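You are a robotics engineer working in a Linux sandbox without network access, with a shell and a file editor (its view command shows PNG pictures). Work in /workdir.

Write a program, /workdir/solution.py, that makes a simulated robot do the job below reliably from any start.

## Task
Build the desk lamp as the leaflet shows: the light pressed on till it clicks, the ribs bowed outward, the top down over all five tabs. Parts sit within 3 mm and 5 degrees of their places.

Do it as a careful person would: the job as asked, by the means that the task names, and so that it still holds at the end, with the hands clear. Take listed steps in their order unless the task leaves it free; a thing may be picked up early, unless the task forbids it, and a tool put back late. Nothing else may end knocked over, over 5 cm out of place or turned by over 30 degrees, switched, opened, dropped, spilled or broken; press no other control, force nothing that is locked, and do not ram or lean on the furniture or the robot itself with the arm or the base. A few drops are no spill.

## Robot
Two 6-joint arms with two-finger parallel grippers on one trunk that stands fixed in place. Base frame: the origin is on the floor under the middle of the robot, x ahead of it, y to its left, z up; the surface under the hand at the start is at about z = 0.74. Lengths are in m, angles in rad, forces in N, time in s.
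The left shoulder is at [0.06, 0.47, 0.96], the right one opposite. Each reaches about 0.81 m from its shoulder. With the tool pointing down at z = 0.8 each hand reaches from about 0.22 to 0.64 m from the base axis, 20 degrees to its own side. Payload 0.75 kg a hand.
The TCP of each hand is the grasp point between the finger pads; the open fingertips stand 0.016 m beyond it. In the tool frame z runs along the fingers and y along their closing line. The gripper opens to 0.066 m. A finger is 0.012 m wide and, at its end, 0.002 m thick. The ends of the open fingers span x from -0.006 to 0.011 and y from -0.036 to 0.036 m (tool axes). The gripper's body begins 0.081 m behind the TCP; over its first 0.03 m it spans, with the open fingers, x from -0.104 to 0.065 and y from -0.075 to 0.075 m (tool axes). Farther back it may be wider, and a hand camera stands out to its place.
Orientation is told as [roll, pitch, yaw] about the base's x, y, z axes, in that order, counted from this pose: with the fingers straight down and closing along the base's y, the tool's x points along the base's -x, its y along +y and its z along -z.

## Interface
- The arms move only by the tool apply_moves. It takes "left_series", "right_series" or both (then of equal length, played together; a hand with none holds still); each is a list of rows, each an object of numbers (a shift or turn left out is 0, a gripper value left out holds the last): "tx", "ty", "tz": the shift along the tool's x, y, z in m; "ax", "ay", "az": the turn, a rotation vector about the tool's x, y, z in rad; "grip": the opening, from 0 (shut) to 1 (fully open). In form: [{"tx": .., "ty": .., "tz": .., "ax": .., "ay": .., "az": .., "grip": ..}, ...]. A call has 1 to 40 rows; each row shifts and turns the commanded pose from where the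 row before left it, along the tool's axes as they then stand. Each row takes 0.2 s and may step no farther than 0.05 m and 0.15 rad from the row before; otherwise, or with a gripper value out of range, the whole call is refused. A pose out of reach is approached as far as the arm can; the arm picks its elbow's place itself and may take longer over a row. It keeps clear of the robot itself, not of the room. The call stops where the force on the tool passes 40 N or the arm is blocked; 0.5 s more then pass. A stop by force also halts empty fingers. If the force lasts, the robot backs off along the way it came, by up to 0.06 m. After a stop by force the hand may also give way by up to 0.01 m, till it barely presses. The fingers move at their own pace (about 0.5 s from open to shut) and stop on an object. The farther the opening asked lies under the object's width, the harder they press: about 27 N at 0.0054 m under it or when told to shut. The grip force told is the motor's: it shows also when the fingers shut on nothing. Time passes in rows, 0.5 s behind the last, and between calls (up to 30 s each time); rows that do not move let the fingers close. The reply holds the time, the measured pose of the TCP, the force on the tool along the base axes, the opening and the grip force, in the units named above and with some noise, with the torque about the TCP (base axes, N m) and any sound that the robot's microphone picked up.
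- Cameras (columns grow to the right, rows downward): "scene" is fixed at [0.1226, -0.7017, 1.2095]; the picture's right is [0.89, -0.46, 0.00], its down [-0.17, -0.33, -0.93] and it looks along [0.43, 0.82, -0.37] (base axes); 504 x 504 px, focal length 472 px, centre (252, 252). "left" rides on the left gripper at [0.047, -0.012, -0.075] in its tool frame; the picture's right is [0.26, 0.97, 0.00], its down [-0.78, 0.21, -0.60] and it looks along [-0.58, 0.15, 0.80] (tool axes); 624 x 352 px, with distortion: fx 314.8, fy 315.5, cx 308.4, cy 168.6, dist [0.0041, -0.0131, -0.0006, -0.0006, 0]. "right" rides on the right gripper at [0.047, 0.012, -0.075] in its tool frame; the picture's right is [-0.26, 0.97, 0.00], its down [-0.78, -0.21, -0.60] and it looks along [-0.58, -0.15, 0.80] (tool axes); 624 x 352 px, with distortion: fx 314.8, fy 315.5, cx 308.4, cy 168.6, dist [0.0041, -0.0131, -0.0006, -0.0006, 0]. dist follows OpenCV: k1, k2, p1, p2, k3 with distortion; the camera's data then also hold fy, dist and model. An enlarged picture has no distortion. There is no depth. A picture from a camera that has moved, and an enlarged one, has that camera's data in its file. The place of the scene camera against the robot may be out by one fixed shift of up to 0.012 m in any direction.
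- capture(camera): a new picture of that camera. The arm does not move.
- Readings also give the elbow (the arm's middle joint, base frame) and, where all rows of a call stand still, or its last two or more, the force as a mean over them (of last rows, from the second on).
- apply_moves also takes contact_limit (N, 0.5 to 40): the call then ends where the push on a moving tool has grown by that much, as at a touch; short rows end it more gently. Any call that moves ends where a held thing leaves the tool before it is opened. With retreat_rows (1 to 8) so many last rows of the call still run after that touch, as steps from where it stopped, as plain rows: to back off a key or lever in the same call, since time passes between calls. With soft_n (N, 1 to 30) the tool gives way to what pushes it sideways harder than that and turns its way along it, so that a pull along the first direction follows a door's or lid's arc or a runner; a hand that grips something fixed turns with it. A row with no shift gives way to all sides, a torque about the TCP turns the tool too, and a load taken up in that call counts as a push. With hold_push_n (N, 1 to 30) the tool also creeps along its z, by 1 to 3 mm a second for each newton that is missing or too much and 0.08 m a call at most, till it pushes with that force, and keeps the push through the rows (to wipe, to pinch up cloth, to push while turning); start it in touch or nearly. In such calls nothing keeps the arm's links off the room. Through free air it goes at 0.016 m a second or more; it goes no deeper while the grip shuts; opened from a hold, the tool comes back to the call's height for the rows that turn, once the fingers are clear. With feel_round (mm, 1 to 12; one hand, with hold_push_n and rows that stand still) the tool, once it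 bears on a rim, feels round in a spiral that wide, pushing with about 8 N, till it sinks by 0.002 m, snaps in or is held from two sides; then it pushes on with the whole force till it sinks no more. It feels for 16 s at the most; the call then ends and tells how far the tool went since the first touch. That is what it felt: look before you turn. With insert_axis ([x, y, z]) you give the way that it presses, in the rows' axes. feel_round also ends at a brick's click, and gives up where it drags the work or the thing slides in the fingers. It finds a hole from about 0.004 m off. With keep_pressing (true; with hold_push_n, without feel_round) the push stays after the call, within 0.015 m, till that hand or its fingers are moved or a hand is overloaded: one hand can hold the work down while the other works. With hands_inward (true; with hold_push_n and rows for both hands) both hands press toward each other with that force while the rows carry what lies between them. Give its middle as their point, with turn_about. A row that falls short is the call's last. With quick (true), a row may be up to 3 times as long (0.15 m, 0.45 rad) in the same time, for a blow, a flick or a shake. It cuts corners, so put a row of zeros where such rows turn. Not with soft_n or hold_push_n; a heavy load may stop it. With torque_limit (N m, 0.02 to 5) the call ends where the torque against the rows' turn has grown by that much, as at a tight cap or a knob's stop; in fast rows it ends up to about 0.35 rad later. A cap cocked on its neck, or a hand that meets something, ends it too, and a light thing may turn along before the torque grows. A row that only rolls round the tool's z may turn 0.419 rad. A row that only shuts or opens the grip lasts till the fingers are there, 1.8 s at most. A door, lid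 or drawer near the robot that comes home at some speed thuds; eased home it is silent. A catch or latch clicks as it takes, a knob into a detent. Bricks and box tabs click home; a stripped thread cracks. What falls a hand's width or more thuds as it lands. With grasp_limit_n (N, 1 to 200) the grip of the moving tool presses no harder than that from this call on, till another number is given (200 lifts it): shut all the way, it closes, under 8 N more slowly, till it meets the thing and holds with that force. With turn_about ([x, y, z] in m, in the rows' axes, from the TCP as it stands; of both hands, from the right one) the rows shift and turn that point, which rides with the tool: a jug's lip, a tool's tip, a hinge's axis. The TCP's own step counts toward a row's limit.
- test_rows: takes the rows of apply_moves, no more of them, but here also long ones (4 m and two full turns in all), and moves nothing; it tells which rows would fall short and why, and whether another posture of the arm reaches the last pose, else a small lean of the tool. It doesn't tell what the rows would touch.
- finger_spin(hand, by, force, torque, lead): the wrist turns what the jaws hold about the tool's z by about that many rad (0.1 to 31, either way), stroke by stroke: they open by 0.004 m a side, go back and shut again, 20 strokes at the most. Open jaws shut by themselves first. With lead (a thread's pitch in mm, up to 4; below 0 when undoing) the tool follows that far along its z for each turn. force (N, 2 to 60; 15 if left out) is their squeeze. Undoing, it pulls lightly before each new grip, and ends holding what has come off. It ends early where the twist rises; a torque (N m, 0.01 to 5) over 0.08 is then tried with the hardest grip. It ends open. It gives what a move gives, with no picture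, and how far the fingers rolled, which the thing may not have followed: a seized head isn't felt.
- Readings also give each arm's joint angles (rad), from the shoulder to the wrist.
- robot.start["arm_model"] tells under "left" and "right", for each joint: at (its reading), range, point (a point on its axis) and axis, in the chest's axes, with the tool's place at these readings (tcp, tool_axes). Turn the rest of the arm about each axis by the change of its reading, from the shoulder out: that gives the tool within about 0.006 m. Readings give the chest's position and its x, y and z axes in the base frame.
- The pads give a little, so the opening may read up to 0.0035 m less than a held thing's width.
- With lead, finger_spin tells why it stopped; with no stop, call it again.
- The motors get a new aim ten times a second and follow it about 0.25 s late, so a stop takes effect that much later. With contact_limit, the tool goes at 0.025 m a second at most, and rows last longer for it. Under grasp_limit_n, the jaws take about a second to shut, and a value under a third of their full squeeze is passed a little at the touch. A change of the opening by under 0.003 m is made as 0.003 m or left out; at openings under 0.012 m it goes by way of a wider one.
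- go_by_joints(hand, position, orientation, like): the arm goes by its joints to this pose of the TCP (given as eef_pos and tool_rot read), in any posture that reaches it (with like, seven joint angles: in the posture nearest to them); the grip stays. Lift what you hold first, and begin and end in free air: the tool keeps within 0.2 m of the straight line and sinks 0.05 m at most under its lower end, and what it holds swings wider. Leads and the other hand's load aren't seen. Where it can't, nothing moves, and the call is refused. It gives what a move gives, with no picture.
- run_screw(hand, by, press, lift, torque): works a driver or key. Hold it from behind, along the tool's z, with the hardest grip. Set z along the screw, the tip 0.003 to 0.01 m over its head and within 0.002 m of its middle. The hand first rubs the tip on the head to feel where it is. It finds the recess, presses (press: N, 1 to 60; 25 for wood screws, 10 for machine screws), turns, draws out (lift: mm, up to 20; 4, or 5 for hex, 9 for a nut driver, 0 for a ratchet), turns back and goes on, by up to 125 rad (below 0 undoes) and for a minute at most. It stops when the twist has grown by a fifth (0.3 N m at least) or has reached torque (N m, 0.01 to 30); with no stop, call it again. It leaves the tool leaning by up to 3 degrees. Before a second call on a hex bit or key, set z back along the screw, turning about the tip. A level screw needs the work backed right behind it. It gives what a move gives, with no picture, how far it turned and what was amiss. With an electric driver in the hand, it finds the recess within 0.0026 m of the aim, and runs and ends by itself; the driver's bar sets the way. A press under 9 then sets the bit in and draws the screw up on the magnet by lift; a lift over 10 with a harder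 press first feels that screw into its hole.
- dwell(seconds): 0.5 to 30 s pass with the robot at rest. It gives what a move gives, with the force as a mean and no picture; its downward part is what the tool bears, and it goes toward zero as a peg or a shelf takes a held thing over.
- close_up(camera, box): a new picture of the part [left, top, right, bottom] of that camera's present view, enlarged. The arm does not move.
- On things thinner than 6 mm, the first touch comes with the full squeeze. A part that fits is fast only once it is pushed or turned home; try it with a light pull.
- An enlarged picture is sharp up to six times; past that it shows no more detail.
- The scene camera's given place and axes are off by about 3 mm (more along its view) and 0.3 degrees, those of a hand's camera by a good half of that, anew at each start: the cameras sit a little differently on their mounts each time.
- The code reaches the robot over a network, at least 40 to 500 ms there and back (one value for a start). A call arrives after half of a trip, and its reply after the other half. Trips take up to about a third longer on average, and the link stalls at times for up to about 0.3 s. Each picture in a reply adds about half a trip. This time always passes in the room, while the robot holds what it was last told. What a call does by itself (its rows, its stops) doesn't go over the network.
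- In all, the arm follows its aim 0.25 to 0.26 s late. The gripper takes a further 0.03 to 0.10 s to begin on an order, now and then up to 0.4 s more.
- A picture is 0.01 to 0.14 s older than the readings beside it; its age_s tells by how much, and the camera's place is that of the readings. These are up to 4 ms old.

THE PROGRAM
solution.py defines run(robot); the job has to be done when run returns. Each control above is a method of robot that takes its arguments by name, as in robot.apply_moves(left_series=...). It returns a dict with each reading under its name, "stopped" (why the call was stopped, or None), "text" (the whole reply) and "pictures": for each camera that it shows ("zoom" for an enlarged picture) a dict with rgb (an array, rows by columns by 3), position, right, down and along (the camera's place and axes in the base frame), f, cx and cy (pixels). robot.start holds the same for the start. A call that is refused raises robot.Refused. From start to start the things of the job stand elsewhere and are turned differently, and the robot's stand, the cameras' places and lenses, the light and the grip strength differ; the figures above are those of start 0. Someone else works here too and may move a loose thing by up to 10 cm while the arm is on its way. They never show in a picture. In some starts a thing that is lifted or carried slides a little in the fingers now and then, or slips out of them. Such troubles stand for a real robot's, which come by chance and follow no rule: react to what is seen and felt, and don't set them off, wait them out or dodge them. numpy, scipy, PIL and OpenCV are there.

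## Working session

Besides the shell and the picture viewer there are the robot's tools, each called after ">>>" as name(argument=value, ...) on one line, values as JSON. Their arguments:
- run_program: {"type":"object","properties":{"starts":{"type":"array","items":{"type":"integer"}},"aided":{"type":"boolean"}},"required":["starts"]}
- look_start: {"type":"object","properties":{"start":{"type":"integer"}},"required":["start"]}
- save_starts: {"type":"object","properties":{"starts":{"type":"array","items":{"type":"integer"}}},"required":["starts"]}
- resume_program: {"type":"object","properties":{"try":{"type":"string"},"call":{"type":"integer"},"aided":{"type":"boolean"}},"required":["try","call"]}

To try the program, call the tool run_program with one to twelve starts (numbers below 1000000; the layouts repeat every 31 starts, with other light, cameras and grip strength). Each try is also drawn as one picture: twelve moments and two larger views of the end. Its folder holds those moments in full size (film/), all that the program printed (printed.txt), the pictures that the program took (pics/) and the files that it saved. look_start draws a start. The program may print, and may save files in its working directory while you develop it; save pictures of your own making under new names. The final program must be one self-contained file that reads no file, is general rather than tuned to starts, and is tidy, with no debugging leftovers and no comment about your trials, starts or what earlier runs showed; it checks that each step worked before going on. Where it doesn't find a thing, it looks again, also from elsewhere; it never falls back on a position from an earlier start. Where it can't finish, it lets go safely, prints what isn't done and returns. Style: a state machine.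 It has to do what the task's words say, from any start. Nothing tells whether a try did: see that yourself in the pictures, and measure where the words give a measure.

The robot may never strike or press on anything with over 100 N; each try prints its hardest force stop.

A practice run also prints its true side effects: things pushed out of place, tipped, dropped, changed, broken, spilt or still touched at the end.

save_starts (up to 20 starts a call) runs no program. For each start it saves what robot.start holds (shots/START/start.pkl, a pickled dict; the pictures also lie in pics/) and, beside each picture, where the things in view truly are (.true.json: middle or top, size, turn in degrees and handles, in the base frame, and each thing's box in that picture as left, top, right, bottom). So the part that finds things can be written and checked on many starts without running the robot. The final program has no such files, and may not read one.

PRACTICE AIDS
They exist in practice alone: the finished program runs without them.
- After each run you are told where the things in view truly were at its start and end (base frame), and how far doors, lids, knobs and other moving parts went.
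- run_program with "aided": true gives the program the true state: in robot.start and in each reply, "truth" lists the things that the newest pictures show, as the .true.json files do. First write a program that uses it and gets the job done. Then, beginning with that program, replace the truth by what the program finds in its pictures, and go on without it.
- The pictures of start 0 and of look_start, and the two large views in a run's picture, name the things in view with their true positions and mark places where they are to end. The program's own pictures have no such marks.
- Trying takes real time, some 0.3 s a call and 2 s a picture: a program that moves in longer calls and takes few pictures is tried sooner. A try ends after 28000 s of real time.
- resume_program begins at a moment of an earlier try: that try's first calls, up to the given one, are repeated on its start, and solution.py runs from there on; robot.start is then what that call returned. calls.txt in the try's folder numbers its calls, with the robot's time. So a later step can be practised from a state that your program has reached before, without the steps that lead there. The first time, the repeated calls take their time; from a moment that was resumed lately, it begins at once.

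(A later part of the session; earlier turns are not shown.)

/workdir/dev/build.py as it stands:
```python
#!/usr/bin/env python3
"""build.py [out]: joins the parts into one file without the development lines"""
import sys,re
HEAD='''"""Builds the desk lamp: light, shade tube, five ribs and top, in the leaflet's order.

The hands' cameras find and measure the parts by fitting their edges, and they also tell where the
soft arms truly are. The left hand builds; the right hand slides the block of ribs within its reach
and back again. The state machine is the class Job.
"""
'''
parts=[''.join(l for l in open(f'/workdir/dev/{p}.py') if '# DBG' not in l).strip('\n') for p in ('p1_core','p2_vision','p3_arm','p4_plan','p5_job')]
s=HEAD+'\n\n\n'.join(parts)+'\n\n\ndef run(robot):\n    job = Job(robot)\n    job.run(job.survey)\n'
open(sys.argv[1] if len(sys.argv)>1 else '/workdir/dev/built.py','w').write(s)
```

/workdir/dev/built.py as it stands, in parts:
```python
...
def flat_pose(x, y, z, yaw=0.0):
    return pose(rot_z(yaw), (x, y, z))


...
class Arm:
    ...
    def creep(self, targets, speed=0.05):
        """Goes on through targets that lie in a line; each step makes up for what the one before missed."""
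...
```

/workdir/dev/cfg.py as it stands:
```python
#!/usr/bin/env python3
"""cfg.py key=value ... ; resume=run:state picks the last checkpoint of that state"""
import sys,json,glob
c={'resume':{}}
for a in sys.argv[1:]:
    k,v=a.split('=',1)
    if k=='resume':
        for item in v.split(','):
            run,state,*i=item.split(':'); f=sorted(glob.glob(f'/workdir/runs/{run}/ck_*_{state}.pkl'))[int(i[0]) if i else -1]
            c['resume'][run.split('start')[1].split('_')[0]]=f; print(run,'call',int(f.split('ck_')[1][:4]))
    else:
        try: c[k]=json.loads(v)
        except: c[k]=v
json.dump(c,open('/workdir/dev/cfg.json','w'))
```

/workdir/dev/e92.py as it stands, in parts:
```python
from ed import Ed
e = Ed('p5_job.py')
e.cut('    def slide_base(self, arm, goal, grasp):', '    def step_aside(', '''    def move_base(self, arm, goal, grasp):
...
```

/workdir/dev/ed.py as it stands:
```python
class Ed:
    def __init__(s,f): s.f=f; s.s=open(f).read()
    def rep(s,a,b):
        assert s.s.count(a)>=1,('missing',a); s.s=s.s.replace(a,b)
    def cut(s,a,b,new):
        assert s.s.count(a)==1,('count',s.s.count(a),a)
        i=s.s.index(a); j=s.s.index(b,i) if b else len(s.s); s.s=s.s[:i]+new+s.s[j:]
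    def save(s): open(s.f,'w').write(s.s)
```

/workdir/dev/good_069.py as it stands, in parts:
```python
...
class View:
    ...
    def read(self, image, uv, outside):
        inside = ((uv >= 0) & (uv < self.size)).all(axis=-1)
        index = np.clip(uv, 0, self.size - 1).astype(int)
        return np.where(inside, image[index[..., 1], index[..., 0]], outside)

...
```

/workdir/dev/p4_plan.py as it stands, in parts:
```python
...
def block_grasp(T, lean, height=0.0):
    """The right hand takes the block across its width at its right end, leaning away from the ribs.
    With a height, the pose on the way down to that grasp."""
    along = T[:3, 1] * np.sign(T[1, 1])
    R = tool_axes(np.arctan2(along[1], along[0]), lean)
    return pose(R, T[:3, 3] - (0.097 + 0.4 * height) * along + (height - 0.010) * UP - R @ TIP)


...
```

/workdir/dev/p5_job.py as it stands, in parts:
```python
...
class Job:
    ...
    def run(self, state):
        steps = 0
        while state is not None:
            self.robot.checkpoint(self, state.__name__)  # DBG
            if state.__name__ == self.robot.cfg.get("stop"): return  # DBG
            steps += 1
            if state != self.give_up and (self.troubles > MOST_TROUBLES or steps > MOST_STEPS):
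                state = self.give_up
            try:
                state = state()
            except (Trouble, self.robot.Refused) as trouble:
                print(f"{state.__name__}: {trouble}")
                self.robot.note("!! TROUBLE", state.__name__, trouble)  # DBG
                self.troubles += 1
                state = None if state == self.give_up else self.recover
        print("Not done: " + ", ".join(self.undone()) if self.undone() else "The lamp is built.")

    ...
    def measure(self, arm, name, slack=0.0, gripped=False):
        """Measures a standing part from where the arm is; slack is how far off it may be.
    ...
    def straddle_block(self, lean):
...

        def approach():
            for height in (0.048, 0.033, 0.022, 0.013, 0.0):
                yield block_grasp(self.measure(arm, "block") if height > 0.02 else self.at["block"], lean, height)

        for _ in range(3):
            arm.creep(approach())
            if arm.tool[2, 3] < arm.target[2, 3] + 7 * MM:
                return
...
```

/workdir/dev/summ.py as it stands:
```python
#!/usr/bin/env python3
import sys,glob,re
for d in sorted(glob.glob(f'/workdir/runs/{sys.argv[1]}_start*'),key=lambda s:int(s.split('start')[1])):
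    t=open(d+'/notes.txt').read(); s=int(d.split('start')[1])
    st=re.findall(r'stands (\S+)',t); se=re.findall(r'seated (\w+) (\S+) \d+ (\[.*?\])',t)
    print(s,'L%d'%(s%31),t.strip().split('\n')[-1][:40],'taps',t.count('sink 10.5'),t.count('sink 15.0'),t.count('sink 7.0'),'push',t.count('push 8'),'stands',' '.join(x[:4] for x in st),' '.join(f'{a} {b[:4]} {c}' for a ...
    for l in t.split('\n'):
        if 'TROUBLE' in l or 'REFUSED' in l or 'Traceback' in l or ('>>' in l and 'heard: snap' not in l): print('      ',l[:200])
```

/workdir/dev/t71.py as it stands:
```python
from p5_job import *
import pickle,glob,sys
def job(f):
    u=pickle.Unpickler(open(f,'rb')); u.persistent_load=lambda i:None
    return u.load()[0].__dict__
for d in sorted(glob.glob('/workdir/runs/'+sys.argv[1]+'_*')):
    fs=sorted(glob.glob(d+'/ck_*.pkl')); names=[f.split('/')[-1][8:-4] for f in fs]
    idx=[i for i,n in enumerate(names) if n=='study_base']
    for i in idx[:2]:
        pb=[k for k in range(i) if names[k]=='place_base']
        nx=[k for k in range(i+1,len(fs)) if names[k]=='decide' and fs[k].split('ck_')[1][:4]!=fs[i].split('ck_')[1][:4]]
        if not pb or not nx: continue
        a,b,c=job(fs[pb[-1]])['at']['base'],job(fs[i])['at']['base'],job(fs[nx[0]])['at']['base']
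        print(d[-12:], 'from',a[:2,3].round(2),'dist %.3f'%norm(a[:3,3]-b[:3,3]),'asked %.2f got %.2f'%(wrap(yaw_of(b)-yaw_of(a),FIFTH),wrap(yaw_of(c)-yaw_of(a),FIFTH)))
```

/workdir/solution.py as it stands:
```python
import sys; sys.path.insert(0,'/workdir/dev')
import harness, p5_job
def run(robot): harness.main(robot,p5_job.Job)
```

>>> run_program(starts=[148,149,150,151,152,153,154,155,156,157,158,175])

```text
start 148: the program ran to its end; ended at 1043 s after 551 calls; force stops 0; side effects: none; picture: runs/074_start148/film.png
truly, at the start (base frame, m): lamp base middle [0.371, 0.072, 0.756], turned 165.0 degrees; shade tube middle [0.519, -0.102, 0.795], turned 162.0 degrees; plywood rib middle [0.375, -0.214, 0.816], turned -144.0 degrees; plywood rib middle [0.402, -0.251, 0.816], turned -144.0 degrees; plywood rib middle [0.429, -0.288, 0.816], turned -144.0 degrees; plywood rib middle [0.457, -0.325, 0.816], turned -144.0 degrees; plywood rib middle [0.484, -0.362, 0.816], turned -144.0 degrees; lamp top middle [0.364, 0.283, 0.753], turned 30.0 degrees; puck light middle [0.336, -0.097, 0.753], turned 62.0 degrees; slotted block middle [0.435, -0.284, 0.75], turned -54.0 degrees; leaflet middle [0.742, -0.003, 0.873], turned -107.0 degrees
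truly, at the end (base frame, m): lamp base middle [0.419, 0.245, 0.756], turned 164.0 degrees; shade tube middle [0.419, 0.246, 0.82], turned 159.0 degrees; plywood rib middle [0.438, 0.194, 0.82], turned -70.0 degrees; plywood rib middle [0.376, 0.212, 0.82], turned -142.0 degrees; plywood rib middle [0.373, 0.276, 0.82], turned 146.0 degrees; plywood rib middle [0.434, 0.298, 0.82], turned 74.0 degrees; plywood rib middle [0.474, 0.247, 0.82], turned 2.0 degrees; lamp top middle [0.419, 0.246, 0.892], turned -52.0 degrees; slotted block middle [0.432, -0.285, 0.75], turned -53.0 degrees
take_part: the left arm fell short: stopped in row 10 (left hand): the held thing left the tool; the commanded pose is now the measured one
The lamp is built.

start 149: the program ran to its end; ended at 643 s after 389 calls; force stops 0; side effects: none; picture: runs/074_start149/film.png
truly, at the start (base frame, m): lamp base middle [0.342, 0.073, 0.756], turned 152.0 degrees; shade tube middle [0.551, 0.265, 0.795], turned 142.0 degrees; plywood rib middle [0.456, -0.076, 0.816], turned 156.0 degrees; plywood rib middle [0.437, -0.118, 0.816], turned 156.0 degrees; plywood rib middle [0.418, -0.16, 0.816], turned 156.0 degrees; plywood rib middle [0.399, -0.202, 0.816], turned 156.0 degrees; plywood rib middle [0.381, -0.244, 0.816], turned 156.0 degrees; lamp top middle [0.542, 0.451, 0.753], turned 99.0 degrees; puck light middle [0.55, -0.009, 0.753], turned 102.0 degrees; slotted block middle [0.425, -0.163, 0.75], turned -114.0 degrees
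truly, at the end (base frame, m): lamp base middle [0.419, 0.286, 0.756], turned 159.0 degrees; shade tube middle [0.419, 0.286, 0.82], turned 139.0 degrees; plywood rib middle [0.433, 0.233, 0.82], turned -75.0 degrees; plywood rib middle [0.372, 0.257, 0.82], turned -147.0 degrees; plywood rib middle [0.377, 0.321, 0.82], turned 141.0 degrees; plywood rib middle [0.439, 0.337, 0.82], turned 68.0 degrees; plywood rib middle [0.474, 0.283, 0.82], turned -3.0 degrees; lamp top middle [0.419, 0.287, 0.892], turned 14.0 degrees; slotted block middle [0.427, -0.161, 0.75], turned -115.0 degrees
The lamp is built.

start 150: the program ran to its end; ended at 843 s after 481 calls; force stops 0; side effects: none; picture: runs/074_start150/film.png
truly, at the start (base frame, m): lamp base middle [0.439, 0.013, 0.756], turned 27.0 degrees; shade tube middle [0.632, 0.048, 0.795], turned 13.0 degrees; plywood rib middle [0.358, -0.155, 0.816], turned -153.0 degrees; plywood rib middle [0.379, -0.195, 0.816], turned -153.0 degrees; plywood rib middle [0.4, -0.236, 0.816], turned -153.0 degrees; plywood rib middle [0.421, -0.277, 0.816], turned -153.0 degrees; plywood rib middle [0.443, -0.318, 0.816], turned -153.0 degrees; lamp top middle [0.582, 0.348, 0.753], turned 113.0 degrees; puck light middle [0.629, 0.212, 0.753], turned -111.0 degrees; slotted block middle [0.406, -0.233, 0.75], turned -63.0 degrees
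truly, at the end (base frame, m): lamp base middle [0.415, 0.256, 0.756], turned 27.0 degrees; shade tube middle [0.416, 0.256, 0.82], turned 14.0 degrees; plywood rib middle [0.441, 0.208, 0.82], turned -63.0 degrees; plywood rib middle [0.377, 0.217, 0.82], turned -135.0 degrees; plywood rib middle [0.367, 0.281, 0.82], turned 153.0 degrees; plywood rib middle [0.424, 0.311, 0.82], turned 81.0 degrees; plywood rib middle [0.469, 0.265, 0.82], turned 9.0 degrees; lamp top middle [0.416, 0.256, 0.892], turned 99.0 degrees; slotted block middle [0.402, -0.23, 0.75], turned -61.0 degrees
take_part: the tube is not where it was
The lamp is built.

start 151: the program ran to its end; ended at 669 s after 424 calls; force stops 0; side effects: none; picture: runs/074_start151/film.png
truly, at the start (base frame, m): lamp base middle [0.397, 0.013, 0.756], turned 154.0 degrees; shade tube middle [0.537, 0.056, 0.795], turned 90.0 degrees; plywood rib middle [0.53, -0.178, 0.816], turned 150.0 degrees; plywood rib middle [0.507, -0.218, 0.816], turned 150.0 degrees; plywood rib middle [0.484, -0.258, 0.816], turned 150.0 degrees; plywood rib middle [0.462, -0.298, 0.816], turned 150.0 degrees; plywood rib middle [0.439, -0.337, 0.816], turned 150.0 degrees; lamp top middle [0.581, 0.353, 0.753], turned -171.0 degrees; puck light middle [0.574, 0.146, 0.753], turned -128.0 degrees; slotted block middle [0.49, -0.261, 0.75], turned -120.0 degrees
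truly, at the end (base frame, m): lamp base middle [0.312, 0.181, 0.756], turned 156.0 degrees; shade tube middle [0.312, 0.181, 0.82], turned 79.0 degrees; plywood rib middle [0.324, 0.127, 0.82], turned -78.0 degrees; plywood rib middle [0.265, 0.153, 0.82], turned -150.0 degrees; plywood rib middle [0.272, 0.217, 0.82], turned 138.0 degrees; plywood rib middle [0.335, 0.231, 0.82], turned 66.0 degrees; plywood rib middle [0.367, 0.175, 0.82], turned -6.0 degrees; lamp top middle [0.313, 0.18, 0.892], turned 156.0 degrees; slotted block middle [0.489, -0.254, 0.75], turned -119.0 degrees
The lamp is built.

start 152: the program ran to its end; ended at 730 s after 479 calls; force stops 0; side effects: none; picture: runs/074_start152/film.png
truly, at the start (base frame, m): lamp base middle [0.536, 0.16, 0.756], turned 80.0 degrees; shade tube middle [0.562, 0.328, 0.795], turned -163.0 degrees; plywood rib middle [0.483, 0.002, 0.816], turned 173.0 degrees; plywood rib middle [0.478, -0.044, 0.816], turned 173.0 degrees; plywood rib middle [0.472, -0.09, 0.816], turned 173.0 degrees; plywood rib middle [0.467, -0.135, 0.816], turned 173.0 degrees; plywood rib middle [0.462, -0.181, 0.816], turned 173.0 degrees; lamp top middle [0.541, 0.484, 0.753], turned -114.0 degrees; puck light middle [0.313, 0.176, 0.753], turned 172.0 degrees; slotted block middle [0.479, -0.091, 0.75], turned -97.0 degrees
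truly, at the end (base frame, m): lamp base middle [0.42, 0.303, 0.756], turned 88.0 degrees; shade tube middle [0.42, 0.303, 0.82], turned 38.0 degrees; plywood rib middle [0.435, 0.25, 0.82], turned -74.0 degrees; plywood rib middle [0.374, 0.273, 0.82], turned -146.0 degrees; plywood rib middle [0.377, 0.337, 0.82], turned 142.0 degrees; plywood rib middle [0.439, 0.354, 0.82], turned 70.0 degrees; plywood rib middle [0.475, 0.301, 0.82], turned -2.0 degrees; lamp top middle [0.421, 0.303, 0.892], turned 160.0 degrees
set_round: the left arm fell short: stopped in row 6 (left hand): the held thing left the tool; the commanded pose is now the measured one
The lamp is built.

start 153: the program ran to its end; ended at 659 s after 431 calls; force stops 0; side effects: none; picture: runs/074_start153/film.png
truly, at the start (base frame, m): lamp base middle [0.526, 0.155, 0.756], turned -110.0 degrees; shade tube middle [0.286, 0.254, 0.795], turned 75.0 degrees; plywood rib middle [0.381, -0.004, 0.816], turned -178.0 degrees; plywood rib middle [0.383, -0.05, 0.816], turned -178.0 degrees; plywood rib middle [0.385, -0.096, 0.816], turned -178.0 degrees; plywood rib middle [0.387, -0.142, 0.816], turned -178.0 degrees; plywood rib middle [0.389, -0.188, 0.816], turned -178.0 degrees; lamp top middle [0.471, 0.37, 0.753], turned -87.0 degrees; puck light middle [0.351, 0.079, 0.753], turned 168.0 degrees; slotted block middle [0.392, -0.096, 0.75], turned -88.0 degrees; leaflet middle [0.791, 0.129, 0.873], turned -87.0 degrees
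truly, at the end (base frame, m): lamp base middle [0.421, 0.222, 0.756], turned -113.0 degrees; shade tube middle [0.421, 0.222, 0.82], turned 84.0 degrees; plywood rib middle [0.45, 0.175, 0.82], turned -59.0 degrees; plywood rib middle [0.385, 0.181, 0.82], turned -131.0 degrees; plywood rib middle [0.371, 0.244, 0.82], turned 157.0 degrees; plywood rib middle [0.427, 0.276, 0.82], turned 84.0 degrees; plywood rib middle [0.475, 0.234, 0.82], turned 13.0 degrees; lamp top middle [0.422, 0.222, 0.892], turned 175.0 degrees
The lamp is built.

start 154: the program ran to its end; ended at 589 s after 366 calls; force stops 0; side effects: none; picture: runs/074_start154/film.png
truly, at the start (base frame, m): lamp base middle [0.409, 0.266, 0.756], turned 90.0 degrees; shade tube middle [0.549, 0.186, 0.795], turned -28.0 degrees; plywood rib middle [0.476, -0.022, 0.816], turned 160.0 degrees; plywood rib middle [0.461, -0.065, 0.816], turned 160.0 degrees; plywood rib middle [0.445, -0.108, 0.816], turned 160.0 degrees; plywood rib middle [0.43, -0.152, 0.816], turned 160.0 degrees; plywood rib middle [0.415, -0.195, 0.816], turned 160.0 degrees; lamp top middle [0.546, 0.503, 0.753], turned 128.0 degrees; puck light middle [0.365, 0.059, 0.753], turned -165.0 degrees; slotted block middle [0.452, -0.111, 0.75], turned -110.0 degrees; leaflet middle [0.749, 0.236, 0.873], turned -89.0 degrees
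truly, at the end (base frame, m): lamp base middle [0.433, 0.297, 0.756], turned 90.0 degrees; shade tube middle [0.434, 0.298, 0.82], turned 30.0 degrees; plywood rib middle [0.45, 0.245, 0.82], turned -72.0 degrees; plywood rib middle [0.389, 0.265, 0.82], turned -144.0 degrees; plywood rib middle [0.389, 0.33, 0.82], turned 144.0 degrees; plywood rib middle [0.451, 0.349, 0.82], turned 72.0 degrees; plywood rib middle [0.488, 0.297, 0.82], turned 0.0 degrees; lamp top middle [0.434, 0.298, 0.892], turned 18.0 degrees
The lamp is built.

start 155: the program ran to its end; ended at 749 s after 446 calls; force stops 0; side effects: none; picture: runs/074_start155/film.png
truly, at the start (base frame, m): lamp base middle [0.426, 0.095, 0.756], turned -87.0 degrees; shade tube middle [0.576, 0.069, 0.795], turned -148.0 degrees; plywood rib middle [0.513, -0.091, 0.816], turned 161.0 degrees; plywood rib middle [0.499, -0.135, 0.816], turned 161.0 degrees; plywood rib middle [0.484, -0.179, 0.816], turned 161.0 degrees; plywood rib middle [0.469, -0.222, 0.816], turned 161.0 degrees; plywood rib middle [0.455, -0.266, 0.816], turned 161.0 degrees; lamp top middle [0.641, 0.318, 0.753], turned 76.0 degrees; puck light middle [0.574, 0.173, 0.753], turned 45.0 degrees
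truly, at the end (base frame, m): lamp base middle [0.433, 0.281, 0.756], turned -103.0 degrees; shade tube middle [0.433, 0.282, 0.82], turned -137.0 degrees; plywood rib middle [0.47, 0.24, 0.82], turned -49.0 degrees; plywood rib middle [0.405, 0.234, 0.82], turned -121.0 degrees; plywood rib middle [0.38, 0.294, 0.82], turned 167.0 degrees; plywood rib middle [0.428, 0.336, 0.82], turned 96.0 degrees; plywood rib middle [0.484, 0.303, 0.82], turned 24.0 degrees; lamp top middle [0.433, 0.282, 0.892], turned -31.0 degrees; slotted block middle [0.49, -0.175, 0.75], turned -107.0 degrees
The lamp is built.

start 156: the program ran to its end; ended at 776 s after 472 calls; force stops 0; side effects: none; picture: runs/074_start156/film.png
truly, at the start (base frame, m): lamp base middle [0.53, 0.079, 0.756], turned -87.0 degrees; shade tube middle [0.36, 0.116, 0.795], turned -89.0 degrees; plywood rib middle [0.466, -0.159, 0.816], turned 168.0 degrees; plywood rib middle [0.456, -0.204, 0.816], turned 168.0 degrees; plywood rib middle [0.447, -0.25, 0.816], turned 168.0 degrees; plywood rib middle [0.437, -0.295, 0.816], turned 168.0 degrees; plywood rib middle [0.428, -0.34, 0.816], turned 168.0 degrees; lamp top middle [0.456, 0.291, 0.753], turned -80.0 degrees; puck light middle [0.587, -0.049, 0.753], turned -113.0 degrees; slotted block middle [0.453, -0.251, 0.75], turned -102.0 degrees
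truly, at the end (base frame, m): lamp base middle [0.439, 0.282, 0.756], turned -105.0 degrees; shade tube middle [0.439, 0.282, 0.82], turned -66.0 degrees; plywood rib middle [0.474, 0.239, 0.82], turned -51.0 degrees; plywood rib middle [0.409, 0.236, 0.82], turned -123.0 degrees; plywood rib middle [0.386, 0.296, 0.82], turned 165.0 degrees; plywood rib middle [0.436, 0.337, 0.82], turned 93.0 degrees; plywood rib middle [0.49, 0.302, 0.82], turned 21.0 degrees; lamp top middle [0.439, 0.282, 0.892], turned -105.0 degrees; slotted block middle [0.453, -0.247, 0.75], turned -101.0 degrees
The lamp is built.

start 157: the program ran to its end; ended at 633 s after 385 calls; force stops 0; side effects: none; picture: runs/074_start157/film.png
truly, at the start (base frame, m): lamp base middle [0.503, 0.165, 0.756], turned 63.0 degrees; shade tube middle [0.634, 0.378, 0.795], turned -87.0 degrees; plywood rib middle [0.519, -0.062, 0.816], turned -174.0 degrees; plywood rib middle [0.524, -0.107, 0.816], turned -174.0 degrees; plywood rib middle [0.528, -0.153, 0.816], turned -174.0 degrees; plywood rib middle [0.533, -0.199, 0.816], turned -174.0 degrees; plywood rib middle [0.537, -0.245, 0.816], turned -174.0 degrees; lamp top middle [0.416, 0.473, 0.753], turned -96.0 degrees; puck light middle [0.355, 0.092, 0.753], turned -85.0 degrees
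truly, at the end (base frame, m): lamp base middle [0.463, 0.297, 0.756], turned 46.0 degrees; shade tube middle [0.463, 0.297, 0.82], turned -83.0 degrees; plywood rib middle [0.502, 0.259, 0.82], turned -44.0 degrees; plywood rib middle [0.439, 0.248, 0.82], turned -116.0 degrees; plywood rib middle [0.409, 0.305, 0.82], turned 172.0 degrees; plywood rib middle [0.453, 0.351, 0.82], turned 100.0 degrees; plywood rib middle [0.511, 0.323, 0.82], turned 28.0 degrees; lamp top middle [0.463, 0.297, 0.892], turned -98.0 degrees
The lamp is built.

start 158: the program ran to its end; ended at 822 s after 514 calls; force stops 0; side effects: none; picture: runs/074_start158/film.png
truly, at the start (base frame, m): lamp base middle [0.416, 0.034, 0.756], turned 138.0 degrees; shade tube middle [0.576, 0.037, 0.795], turned -25.0 degrees; plywood rib middle [0.398, -0.123, 0.816], turned -169.0 degrees; plywood rib middle [0.407, -0.168, 0.816], turned -169.0 degrees; plywood rib middle [0.416, -0.213, 0.816], turned -169.0 degrees; plywood rib middle [0.425, -0.258, 0.816], turned -169.0 degrees; plywood rib middle [0.434, -0.303, 0.816], turned -169.0 degrees; lamp top middle [0.674, 0.299, 0.753], turned 114.0 degrees; puck light middle [0.487, 0.238, 0.753], turned 58.0 degrees; slotted block middle [0.422, -0.212, 0.75], turned -79.0 degrees
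truly, at the end (base frame, m): lamp base middle [0.422, 0.259, 0.756], turned 155.0 degrees; shade tube middle [0.422, 0.259, 0.82], turned -17.0 degrees; plywood rib middle [0.433, 0.205, 0.82], turned -79.0 degrees; plywood rib middle [0.374, 0.232, 0.82], turned -151.0 degrees; plywood rib middle [0.382, 0.296, 0.82], turned 137.0 degrees; plywood rib middle [0.446, 0.308, 0.82], turned 65.0 degrees; plywood rib middle [0.477, 0.252, 0.82], turned -7.0 degrees; lamp top middle [0.423, 0.258, 0.892], turned 155.0 degrees; slotted block middle [0.42, -0.21, 0.75], turned -78.0 degrees
fetch_block: the fingers do not go down beside the block
The lamp is built.

start 175: the program ran to its end; ended at 720 s after 399 calls; force stops 0; side effects: none; picture: runs/074_start175/film.png
truly, at the start (base frame, m): lamp base middle [0.625, 0.103, 0.756], turned 11.0 degrees; shade tube middle [0.53, 0.429, 0.795], turned -60.0 degrees; plywood rib middle [0.409, 0.09, 0.816], turned -177.0 degrees; plywood rib middle [0.411, 0.044, 0.816], turned -177.0 degrees; plywood rib middle [0.413, -0.002, 0.816], turned -177.0 degrees; plywood rib middle [0.415, -0.048, 0.816], turned -177.0 degrees; plywood rib middle [0.417, -0.094, 0.816], turned -177.0 degrees; lamp top middle [0.384, 0.338, 0.753], turned -10.0 degrees; puck light middle [0.394, 0.224, 0.753], turned 0.0 degrees; slotted block middle [0.42, -0.002, 0.75], turned -87.0 degrees
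truly, at the end (base frame, m): lamp base middle [0.485, 0.295, 0.756], turned 22.0 degrees; shade tube middle [0.486, 0.295, 0.82], turned -78.0 degrees; plywood rib middle [0.505, 0.244, 0.82], turned -68.0 degrees; plywood rib middle [0.443, 0.26, 0.82], turned -140.0 degrees; plywood rib middle [0.439, 0.324, 0.82], turned 148.0 degrees; plywood rib middle [0.499, 0.348, 0.82], turned 76.0 degrees; plywood rib middle [0.54, 0.299, 0.82], turned 4.0 degrees; lamp top middle [0.485, 0.295, 0.892], turned -122.0 degrees
The lamp is built.
```

```bash
cd /workdir/dev; ./summ.py 074 | cut -c1-170; python3 t71.py 074
```

```text
148 L24 549|1037 == finish real 1304 taps 14 1 1 push 1 stands 0.94 0.92 0.94 0.94 0.93 tube 0.93 [0.19 0.25 1.24] top 0.93 [0.52 0.37 -0.67]
       171|312   >> stopped in row 10 (left hand): the held thing left the tool; the commanded pose is now the measured one | 
       171|312 !! TROUBLE take_part the left arm fell short: stopped in row 10 (left hand): the held thing left the tool; the commanded pose is now the measured one
149 L25 387|638 == finish real 848 taps 5 1 1 push 1 stands 0.88 0.92 0.85 0.79 0.84 tube 0.95 [0.01 -0.57 1.47] top 0.92 [0.36 0.32 -0.98]
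150 L26 479|837 == finish real 1104 taps 9 1 1 push 1 stands 0.84 0.91 0.81 0.82 0.84 tube 0.97 [0.07 0.10 1.22] top 0.90 [0.42 -0.10 -0.56]
       146|247 !! TROUBLE take_part the tube is not where it was
151 L27 422|662 == finish real 895 taps 6 1 1 push 1 stands 0.76 0.85 0.69 0.74 0.70 tube 0.87 [0.31 -0.41 1.31] top 0.74 [0.49 0.28 -0.78]
152 L28 477|726 == finish real 1025 taps 7 1 1 push 1 stands 0.97 0.94 0.91 0.92 0.97 tube 0.89 [0.32 -0.07 0.76] top 0.93 [0.31 -0.03 -0.92]
       131|191   >> stopped in row 6 (left hand): the held thing left the tool; the commanded pose is now the measured one | 
       131|191 !! TROUBLE set_round the left arm fell short: stopped in row 6 (left hand): the held thing left the tool; the commanded pose is now the measured one
153 L29 429|654 == finish real 936 taps 10 1 1 push 1 stands 0.84 0.81 0.73 0.79 0.84 tube 0.97 [-0.38 -0.15 1.19] top 0.93 [0.58 0.21 -1.09]
154 L30 364|584 == finish real 798 taps 5 1 1 push 1 stands 0.95 0.91 0.89 0.91 0.91 tube 0.92 [0.49 0.17 1.14] top 0.91 [0.50 0.55 -1.12]
155 L0 444|744 == finish real 960 taps 6 1 1 push 1 stands 0.95 0.92 0.86 0.87 0.93 tube 0.95 [0.07 -0.21 1.10] top 0.86 [0.15 -0.58 -0.81]
156 L1 470|771 == finish real 1063 taps 10 1 1 push 1 stands 0.96 0.93 0.92 0.93 0.94 tube 0.93 [-0.21 -0.16 0.88] top 0.83 [0.28 -0.57 -0.70]
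157 L2 383|628 == finish real 840 taps 5 1 1 push 1 stands 0.92 0.91 0.84 0.89 0.88 tube 0.95 [0.45 0.16 0.93] top 0.86 [0.16 0.28 -1.10]
158 L3 512|817 == finish real 1058 taps 5 1 1 push 1 stands 0.90 0.94 0.86 0.85 0.82 tube 0.93 [-0.8 0.5 1.6] top 0.91 [-0.58 -0.28 -0.68]
       222|337 !! TROUBLE fetch_block the fingers do not go down beside the block
175 L20 397|714 == finish real 932 taps 6 1 1 push 1 stands 0.90 0.94 0.96 0.96 0.92 tube 0.92 [0.25 0.69 1.21] top 0.88 [-0.04 0.56 -0.64]
074_start148 from [0.37 0.07] dist 0.180 asked 0.00 got -0.02
074_start149 from [0.36 0.07] dist 0.218 asked 0.10 got 0.12
074_start150 from [0.45 0.02] dist 0.246 asked 0.00 got 0.00
074_start151 from [0.39 0.03] dist 0.177 asked 0.00 got 0.02
074_start152 from [0.56 0.15] dist 0.203 asked 0.15 got 0.14
074_start153 from [0.53 0.15] dist 0.126 asked -0.03 got -0.07
074_start154 from [0.42 0.27] dist 0.039 asked 0.00 got 0.00
074_start155 from [0.43 0.09] dist 0.187 asked -0.27 got -0.26
074_start156 from [0.53 0.08] dist 0.224 asked -0.29 got -0.31
074_start157 from [0.5  0.17] dist 0.138 asked -0.34 got -0.30
074_start158 from [0.42 0.04] dist 0.225 asked 0.29 got 0.30
074_start175 from [0.62 0.11] dist 0.237 asked 0.13 got 0.19
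```

```bash
cd /workdir/dev; n=$(grep -n "== fetch_block" ../runs/074_start158/notes.txt | head -1 | cut -d: -f1); sed -n "$n,+72p" ../runs/074_start158/notes.txt | cut -c1-110 | grep -v "spotted\|sight\|==.*decide"
```

```text
185|285 == fetch_block real 378
190|291   measure block 0.821 [0.68 0.68] 391 d [0.26 0.38 0.92] tilt 0.437
190|291   posture 0.800 False
193|296   measure block 0.527 [0.67 0.70] 59 d [-0.2 -3.5 0.4] tilt 0.645
194|299    creep right [1.9 2.3 0.0]
195|299   measure block 0.586 [0.66 0.71] 76 d [-0.03 -0.14 -0.03] tilt 0.835
196|301    creep right [0.7 0.3 2.2]
197|301   measure block 0.579 [0.62 0.62] 63 d [0.19 0.03 -0.01] tilt 0.819
198|303    creep right [-0.94 0.07 -0.39]
199|305    creep right [-1.0 -3.4 -1.6]
200|307    creep right [-10.6 -8.5 -8.9]
203|310   measure block 0.519 [0.67 0.68] 60 d [0.04 -0.02 -0.11] tilt 0.686
204|312    creep right [1.6 2.7 1.2]
205|312   measure block 0.577 [0.68 0.68] 72 d [-0.43 0.06 -0.25] tilt 0.774
206|315    creep right [-0.14 -0.50 -0.44]
207|315   measure block 0.587 [0.54 0.57] 59 d [-0.06 0.22 -0.11] tilt 0.702
208|317    creep right [0.1 -1.9 -0.2]
209|318    creep right [-0.2 -4.0 -2.5]
210|320    creep right [-11.8 -5.1 -7.0]
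213|324   measure block 0.519 [0.71 0.68] 65 d [0.12 0.35 0.27] tilt 0.636
214|326    creep right [2.0 0.7 1.0]
215|326   measure block 0.573 [0.69 0.69] 73 d [0.10 -0.46 -0.21] tilt 0.699
216|328    creep right [0.59 0.90 0.76]
217|328   measure block 0.587 [0.57 0.59] 60 d [-0.46 -0.02 -0.20] tilt 0.687
218|331    creep right [-0.06 -0.26 -0.35]
219|332    creep right [-0.5 -2.9 -1.5]
220|334    creep right [-12.2 -8.7 -7.3]
222|337 !! TROUBLE fetch_block the fingers do not go down beside the block
222|337 == recover real 444
228|345 == survey real 450
247|366 == fetch_block real 489
252|380   measure block 0.821 [0.66 0.65] 381 d [-0.08 0.27 0.60] tilt 0.489
252|380   posture 0.800 False
255|386   measure block 0.545 [0.73 0.70] 63 d [-1.1 -3.3 -0.1] tilt 0.460
256|388    creep right [3.0 2.3 1.3]
257|388   measure block 0.588 [0.69 0.69] 75 d [1.02 0.09 -0.33] tilt 0.574
258|390    creep right [-0.21 -0.49 -0.06]
259|390   measure block 0.573 [0.62 0.62] 65 d [-0.50 -0.07 -0.23] tilt 0.522
260|393    creep right [-0.4 -4.2 -1.1]
261|394    creep right [-0.34 -0.08 -0.00]
262|396    creep right [-0.62 0.31 0.19]
264|403   slid block [-3.3 2.6 0.1] [0.41 0.25 -0.31] 59.4
269|409   measure block 0.547 [0.68 0.71] 65 d [0.08 0.29 0.96] tilt 0.296
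269|409 == take_rib real 534
273|416   measure block 0.710 [0.66 0.65] 306 d [-0.6 2.0 1.4] tilt 0.302
277|424    settle left [-0.9 -0.0 6.1] [-0.35 0.15 -0.13] trim [0.0 -3.9 -4.7 0.0 0.0 0.0]
278|426    settle left [-1.3 -2.8 -0.1] [0.39 -0.12 -0.19] trim [0.0 -8.8 0.3 0.0 0.0 0.0]
279|426   rib 0.654 51 [0.2 1.7 -0.4] [0.05 0.03 -0.46]
282|432    settle left [0.1 0.9 -3.7] [0.28 -0.19 -0.06] trim [0.0 -3.8 -4.7 0.0 0.0 0.0]
283|434    settle left [-1.4 -4.0 -6.8] [0.96 -0.30 -0.00] trim [0.0 -1.7 0.3 0.0 0.0 0.0]
284|435   before [-1.6 -3.8 -6.7 16.2 -7.1 0.8]
285|435   held coarse [9.2 9.2 4.4 4.3 9.4] [-0.4 -0.1 -0.2 -6.7 0.0 -12.8]
286|435   held 0.954 [-0.4 -0.4 -0.2 -6.8 0.1 -3.1] tilt 0.587 []
287|440 == set_rib real 567
287|440   bring at 1.005
291|452   base here 0.870 80 [-0.4 0.9 0.3 -2.0 -0.7 1.0]
291|452   held coarse [6.7 6.5 0.8 2.9 -0.6] [1.2 0.1 -3.3 0.6 -16.3 0.1]
292|452   held 0.867 [1.2 0.6 -3.3 6.9 -13.3 0.8] tilt 0.818 []
292|452   slot 0.986 73 [-0.14 -0.10 0.01 0.00 0.08 1.10]
294|458    settle left [0.5 0.5 -2.3] [-0.14 0.42 -0.02] trim [0.00 1.29 -0.53 0.00 0.00 0.00]
295|460    settle left [-0.82 0.31 0.27] [-0.11 0.00 -0.01] trim [0.0 2.3 -2.8 0.0 0.0 0.0]
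296|462   sink 10.5 [0.6 0.2 9.2] [0.11 -0.13 -0.11] [-0.3 0.7 -1.5]
297|464   sink 6.5 [0.4 -0.1 3.7] [0.01 0.03 -0.02] [-0.20 1.00 -1.10]
298|466   sink -3.0 [1.35 0.05 -0.34] [-0.00 -0.25 -0.01] [-1.8 0.5 5.8]
303|471   stands 0.906 [0.91 0.91 0.88] [1.45 0.52 -1.36] [0.28 -0.78 -0.25]
```

```bash
cd /workdir/dev; cat > e93.py <<'EOF'
from ed import Ed
e = Ed('p5_job.py')
e.rep('''        def approach():
            for height in (0.048, 0.033, 0.022, 0.013, 0.0):
                yield block_grasp(self.measure(arm, "block") if height > 0.02 else self.at["block"], lean, height)

        for _ in range(3):
            arm.creep(approach())
''', '''        def approach(aside):
            for height in (0.048, 0.033, 0.022, 0.013, 0.0):
                block = self.measure(arm, "block") if height > 0.02 else self.at["block"]
                yield block_grasp(block @ flat_pose(aside, 0, 0), lean, height)

        for aside in (0.0, 2.5 * MM, -2.5 * MM):
            arm.creep(approach(aside))
''')
e.save()
EOF
python3 e93.py; ./cfg.py resume=074_start158:fetch_block:0 stop=take_rib
```

```text
074_start158 call 185
```

>>> resume_program(try="074_start158", call=185)

```text
start 158: the program ran to its end; ended at 323 s after 22 calls; force stops 0; side effects: none; picture: runs/075_start158/film.png
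truly, at the start (base frame, m): lamp base middle [0.416, 0.034, 0.756], turned 138.0 degrees; shade tube middle [0.576, 0.037, 0.795], turned -25.0 degrees; plywood rib middle [0.398, -0.123, 0.816], turned -169.0 degrees; plywood rib middle [0.407, -0.168, 0.816], turned -169.0 degrees; plywood rib middle [0.416, -0.213, 0.816], turned -169.0 degrees; plywood rib middle [0.425, -0.258, 0.816], turned -169.0 degrees; plywood rib middle [0.434, -0.303, 0.816], turned -169.0 degrees; lamp top middle [0.674, 0.299, 0.753], turned 114.0 degrees; puck light middle [0.487, 0.238, 0.753], turned 58.0 degrees; slotted block middle [0.422, -0.212, 0.75], turned -79.0 degrees
truly, at the end (base frame, m): lamp base middle [0.422, 0.259, 0.756], turned 155.0 degrees; shade tube middle [0.422, 0.259, 0.82], turned -17.0 degrees; plywood rib middle [0.312, 0.168, 0.816], turned -170.0 degrees; plywood rib middle [0.321, 0.123, 0.816], turned -169.0 degrees; plywood rib middle [0.329, 0.078, 0.816], turned -169.0 degrees; plywood rib middle [0.338, 0.033, 0.816], turned -169.0 degrees; plywood rib middle [0.346, -0.012, 0.816], turned -169.0 degrees; lamp top middle [0.674, 0.299, 0.753], turned 114.0 degrees; puck light middle [0.422, 0.259, 0.779], turned 81.0 degrees; slotted block middle [0.336, 0.079, 0.75], turned -79.0 degrees; leaflet middle [0.784, -0.036, 0.873], turned -95.0 degrees
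```

```bash
cd /workdir/dev; cut -c1-110 ../runs/075*/notes.txt | grep -v "measure\|sight\|spotted"; ./cfg.py
```

```text
185|285 resumed (np.float64(0.0031510630314109164), '/workdir/runs/074_start158/ck_0185_fetch_block.pkl') /wor
185|285 == fetch_block real 0
190|291   posture 0.800 False
194|302    creep right [2.1 2.0 0.2]
196|304    creep right [0.30 -0.48 1.10]
198|306    creep right [-1.01 -0.91 -0.41]
199|308    creep right [-0.4 -1.8 -0.7]
200|310    creep right [-0.38 -0.04 0.35]
202|317   slid block [-5.1 1.7 0.9] [-0.00 0.19 -0.59] 59.4
207|323 == decide real 57
207|323 == take_rib real 57
```

```bash
cd /workdir/dev; python3 - <<'EOF'
from ed import Ed
e = Ed('p5_job.py')
e.rep('''            except (Trouble, self.robot.Refused) as trouble:
''', '''            except (Trouble, self.robot.Refused, ValueError) as trouble:      # ValueError: a fit without a solution
''')
e.save()
EOF
./build.py; python3 lint.py; ./build.py /workdir/solution.py; python3 -c "import ast;ast.parse(open('/workdir/solution.py').read())"; grep -n "note\|DBG\|cfg\|open(" /workdir/solution.py; diff good_069.py /workdir/solution.py | grep '^>' | cut -c1-150
```

```text
137 5 1962
>     """The tool pose that takes a round part, turned from the arm's own direction and leaning outward.
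>     Leaning fingers reach beyond the base's low hub, so that their lowest corners hold it."""
>     beyond = 9 * MM * (part is BASE) * R[:, 2] * (1, 1, 0)
>     return pose(R, T[:3, 3] + beyond + UP * (PINCH[part.name][1] + 5 * MM * np.sin(lean)) - R @ TIP)
>     """Places near by to which the base can be moved without brushing past anything, the roomiest first."""
> def base_goal(base, lane, block, loose, turnable):
>     little as may be in the way. No slot may need the wrist's blind angle: the base is turned for
>     that, or else set where the arm faces it differently."""
>         turn = np.copysign(max(abs(off), 0.4), off) - off
>         T = T @ flat_pose(0, 0, 0, yaw_of(base) + turn)
>         cost += 0.0 if turnable else 5 * abs(turn)
> MOST_TROUBLES, MOST_STEPS = 10, 150
>         self.site = None                  # where the base was last moved to
>             except (Trouble, self.robot.Refused, ValueError) as trouble:      # ValueError: a fit without a solution
>     def move_base(self, arm, goal, grasp):
>         """Carries the bare base just clear of the table, where it turns with the hand; with parts on it, it is slid."""
>         held, lift = inverse(arm.tool) @ start, UP * (0.002 if self.fitted else 0.024)
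>         arm.move(shifted(start, lift) @ inverse(held), shifted(goal, lift) @ inverse(held), speed=0.06)
>         arm.move(shifted(goal, (goal - arm.tool @ held)[:3, 3] * (1, 1, 0)) @ inverse(held), speed=0.03)
>         """Moves the base a little way, to a place that serves; None if there is none."""
>                 return self.move_base(arm, goal, grasp)
>         def approach(aside):
>                 block = self.measure(arm, "block") if height > 0.02 else self.at["block"]
>                 yield block_grasp(block @ flat_pose(aside, 0, 0), lean, height)
>         for aside in (0.0, 2.5 * MM, -2.5 * MM):
>             arm.creep(approach(aside))
>         """Clears the way and moves the base to where the left hand reaches all its slots."""
>             return base_goal(T, lane, posts(self.parts["block"], self.at["block"]), loose.values(), not self.fitted)
>         return self.move_base(*chosen) if chosen else self.make_way("base", plan)
>         """Presses the light on till it clicks. One that does not may have tilted in the fingers and is taken anew."""
>         arm, aim = self.left, next(self.aims(self.seat_for_load()))
>         self.sink(aim, RIM["light"] - 6 * MM)
>         rest = arm.aim(arm.q)
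>         for force in (8, 12, 16, 20, 23, 26):
>             arm.send([rest + arm.give(-force * UP, aim[:3, 3])] * 3)
>             if "snap" in arm.reply["text"] or "click" in arm.reply["text"]:
>                 self.fitted.append("light")
>                 self.leave(arm)
>                 return self.decide
>             self.load.check()
>         raise Trouble("the light did not click")
```

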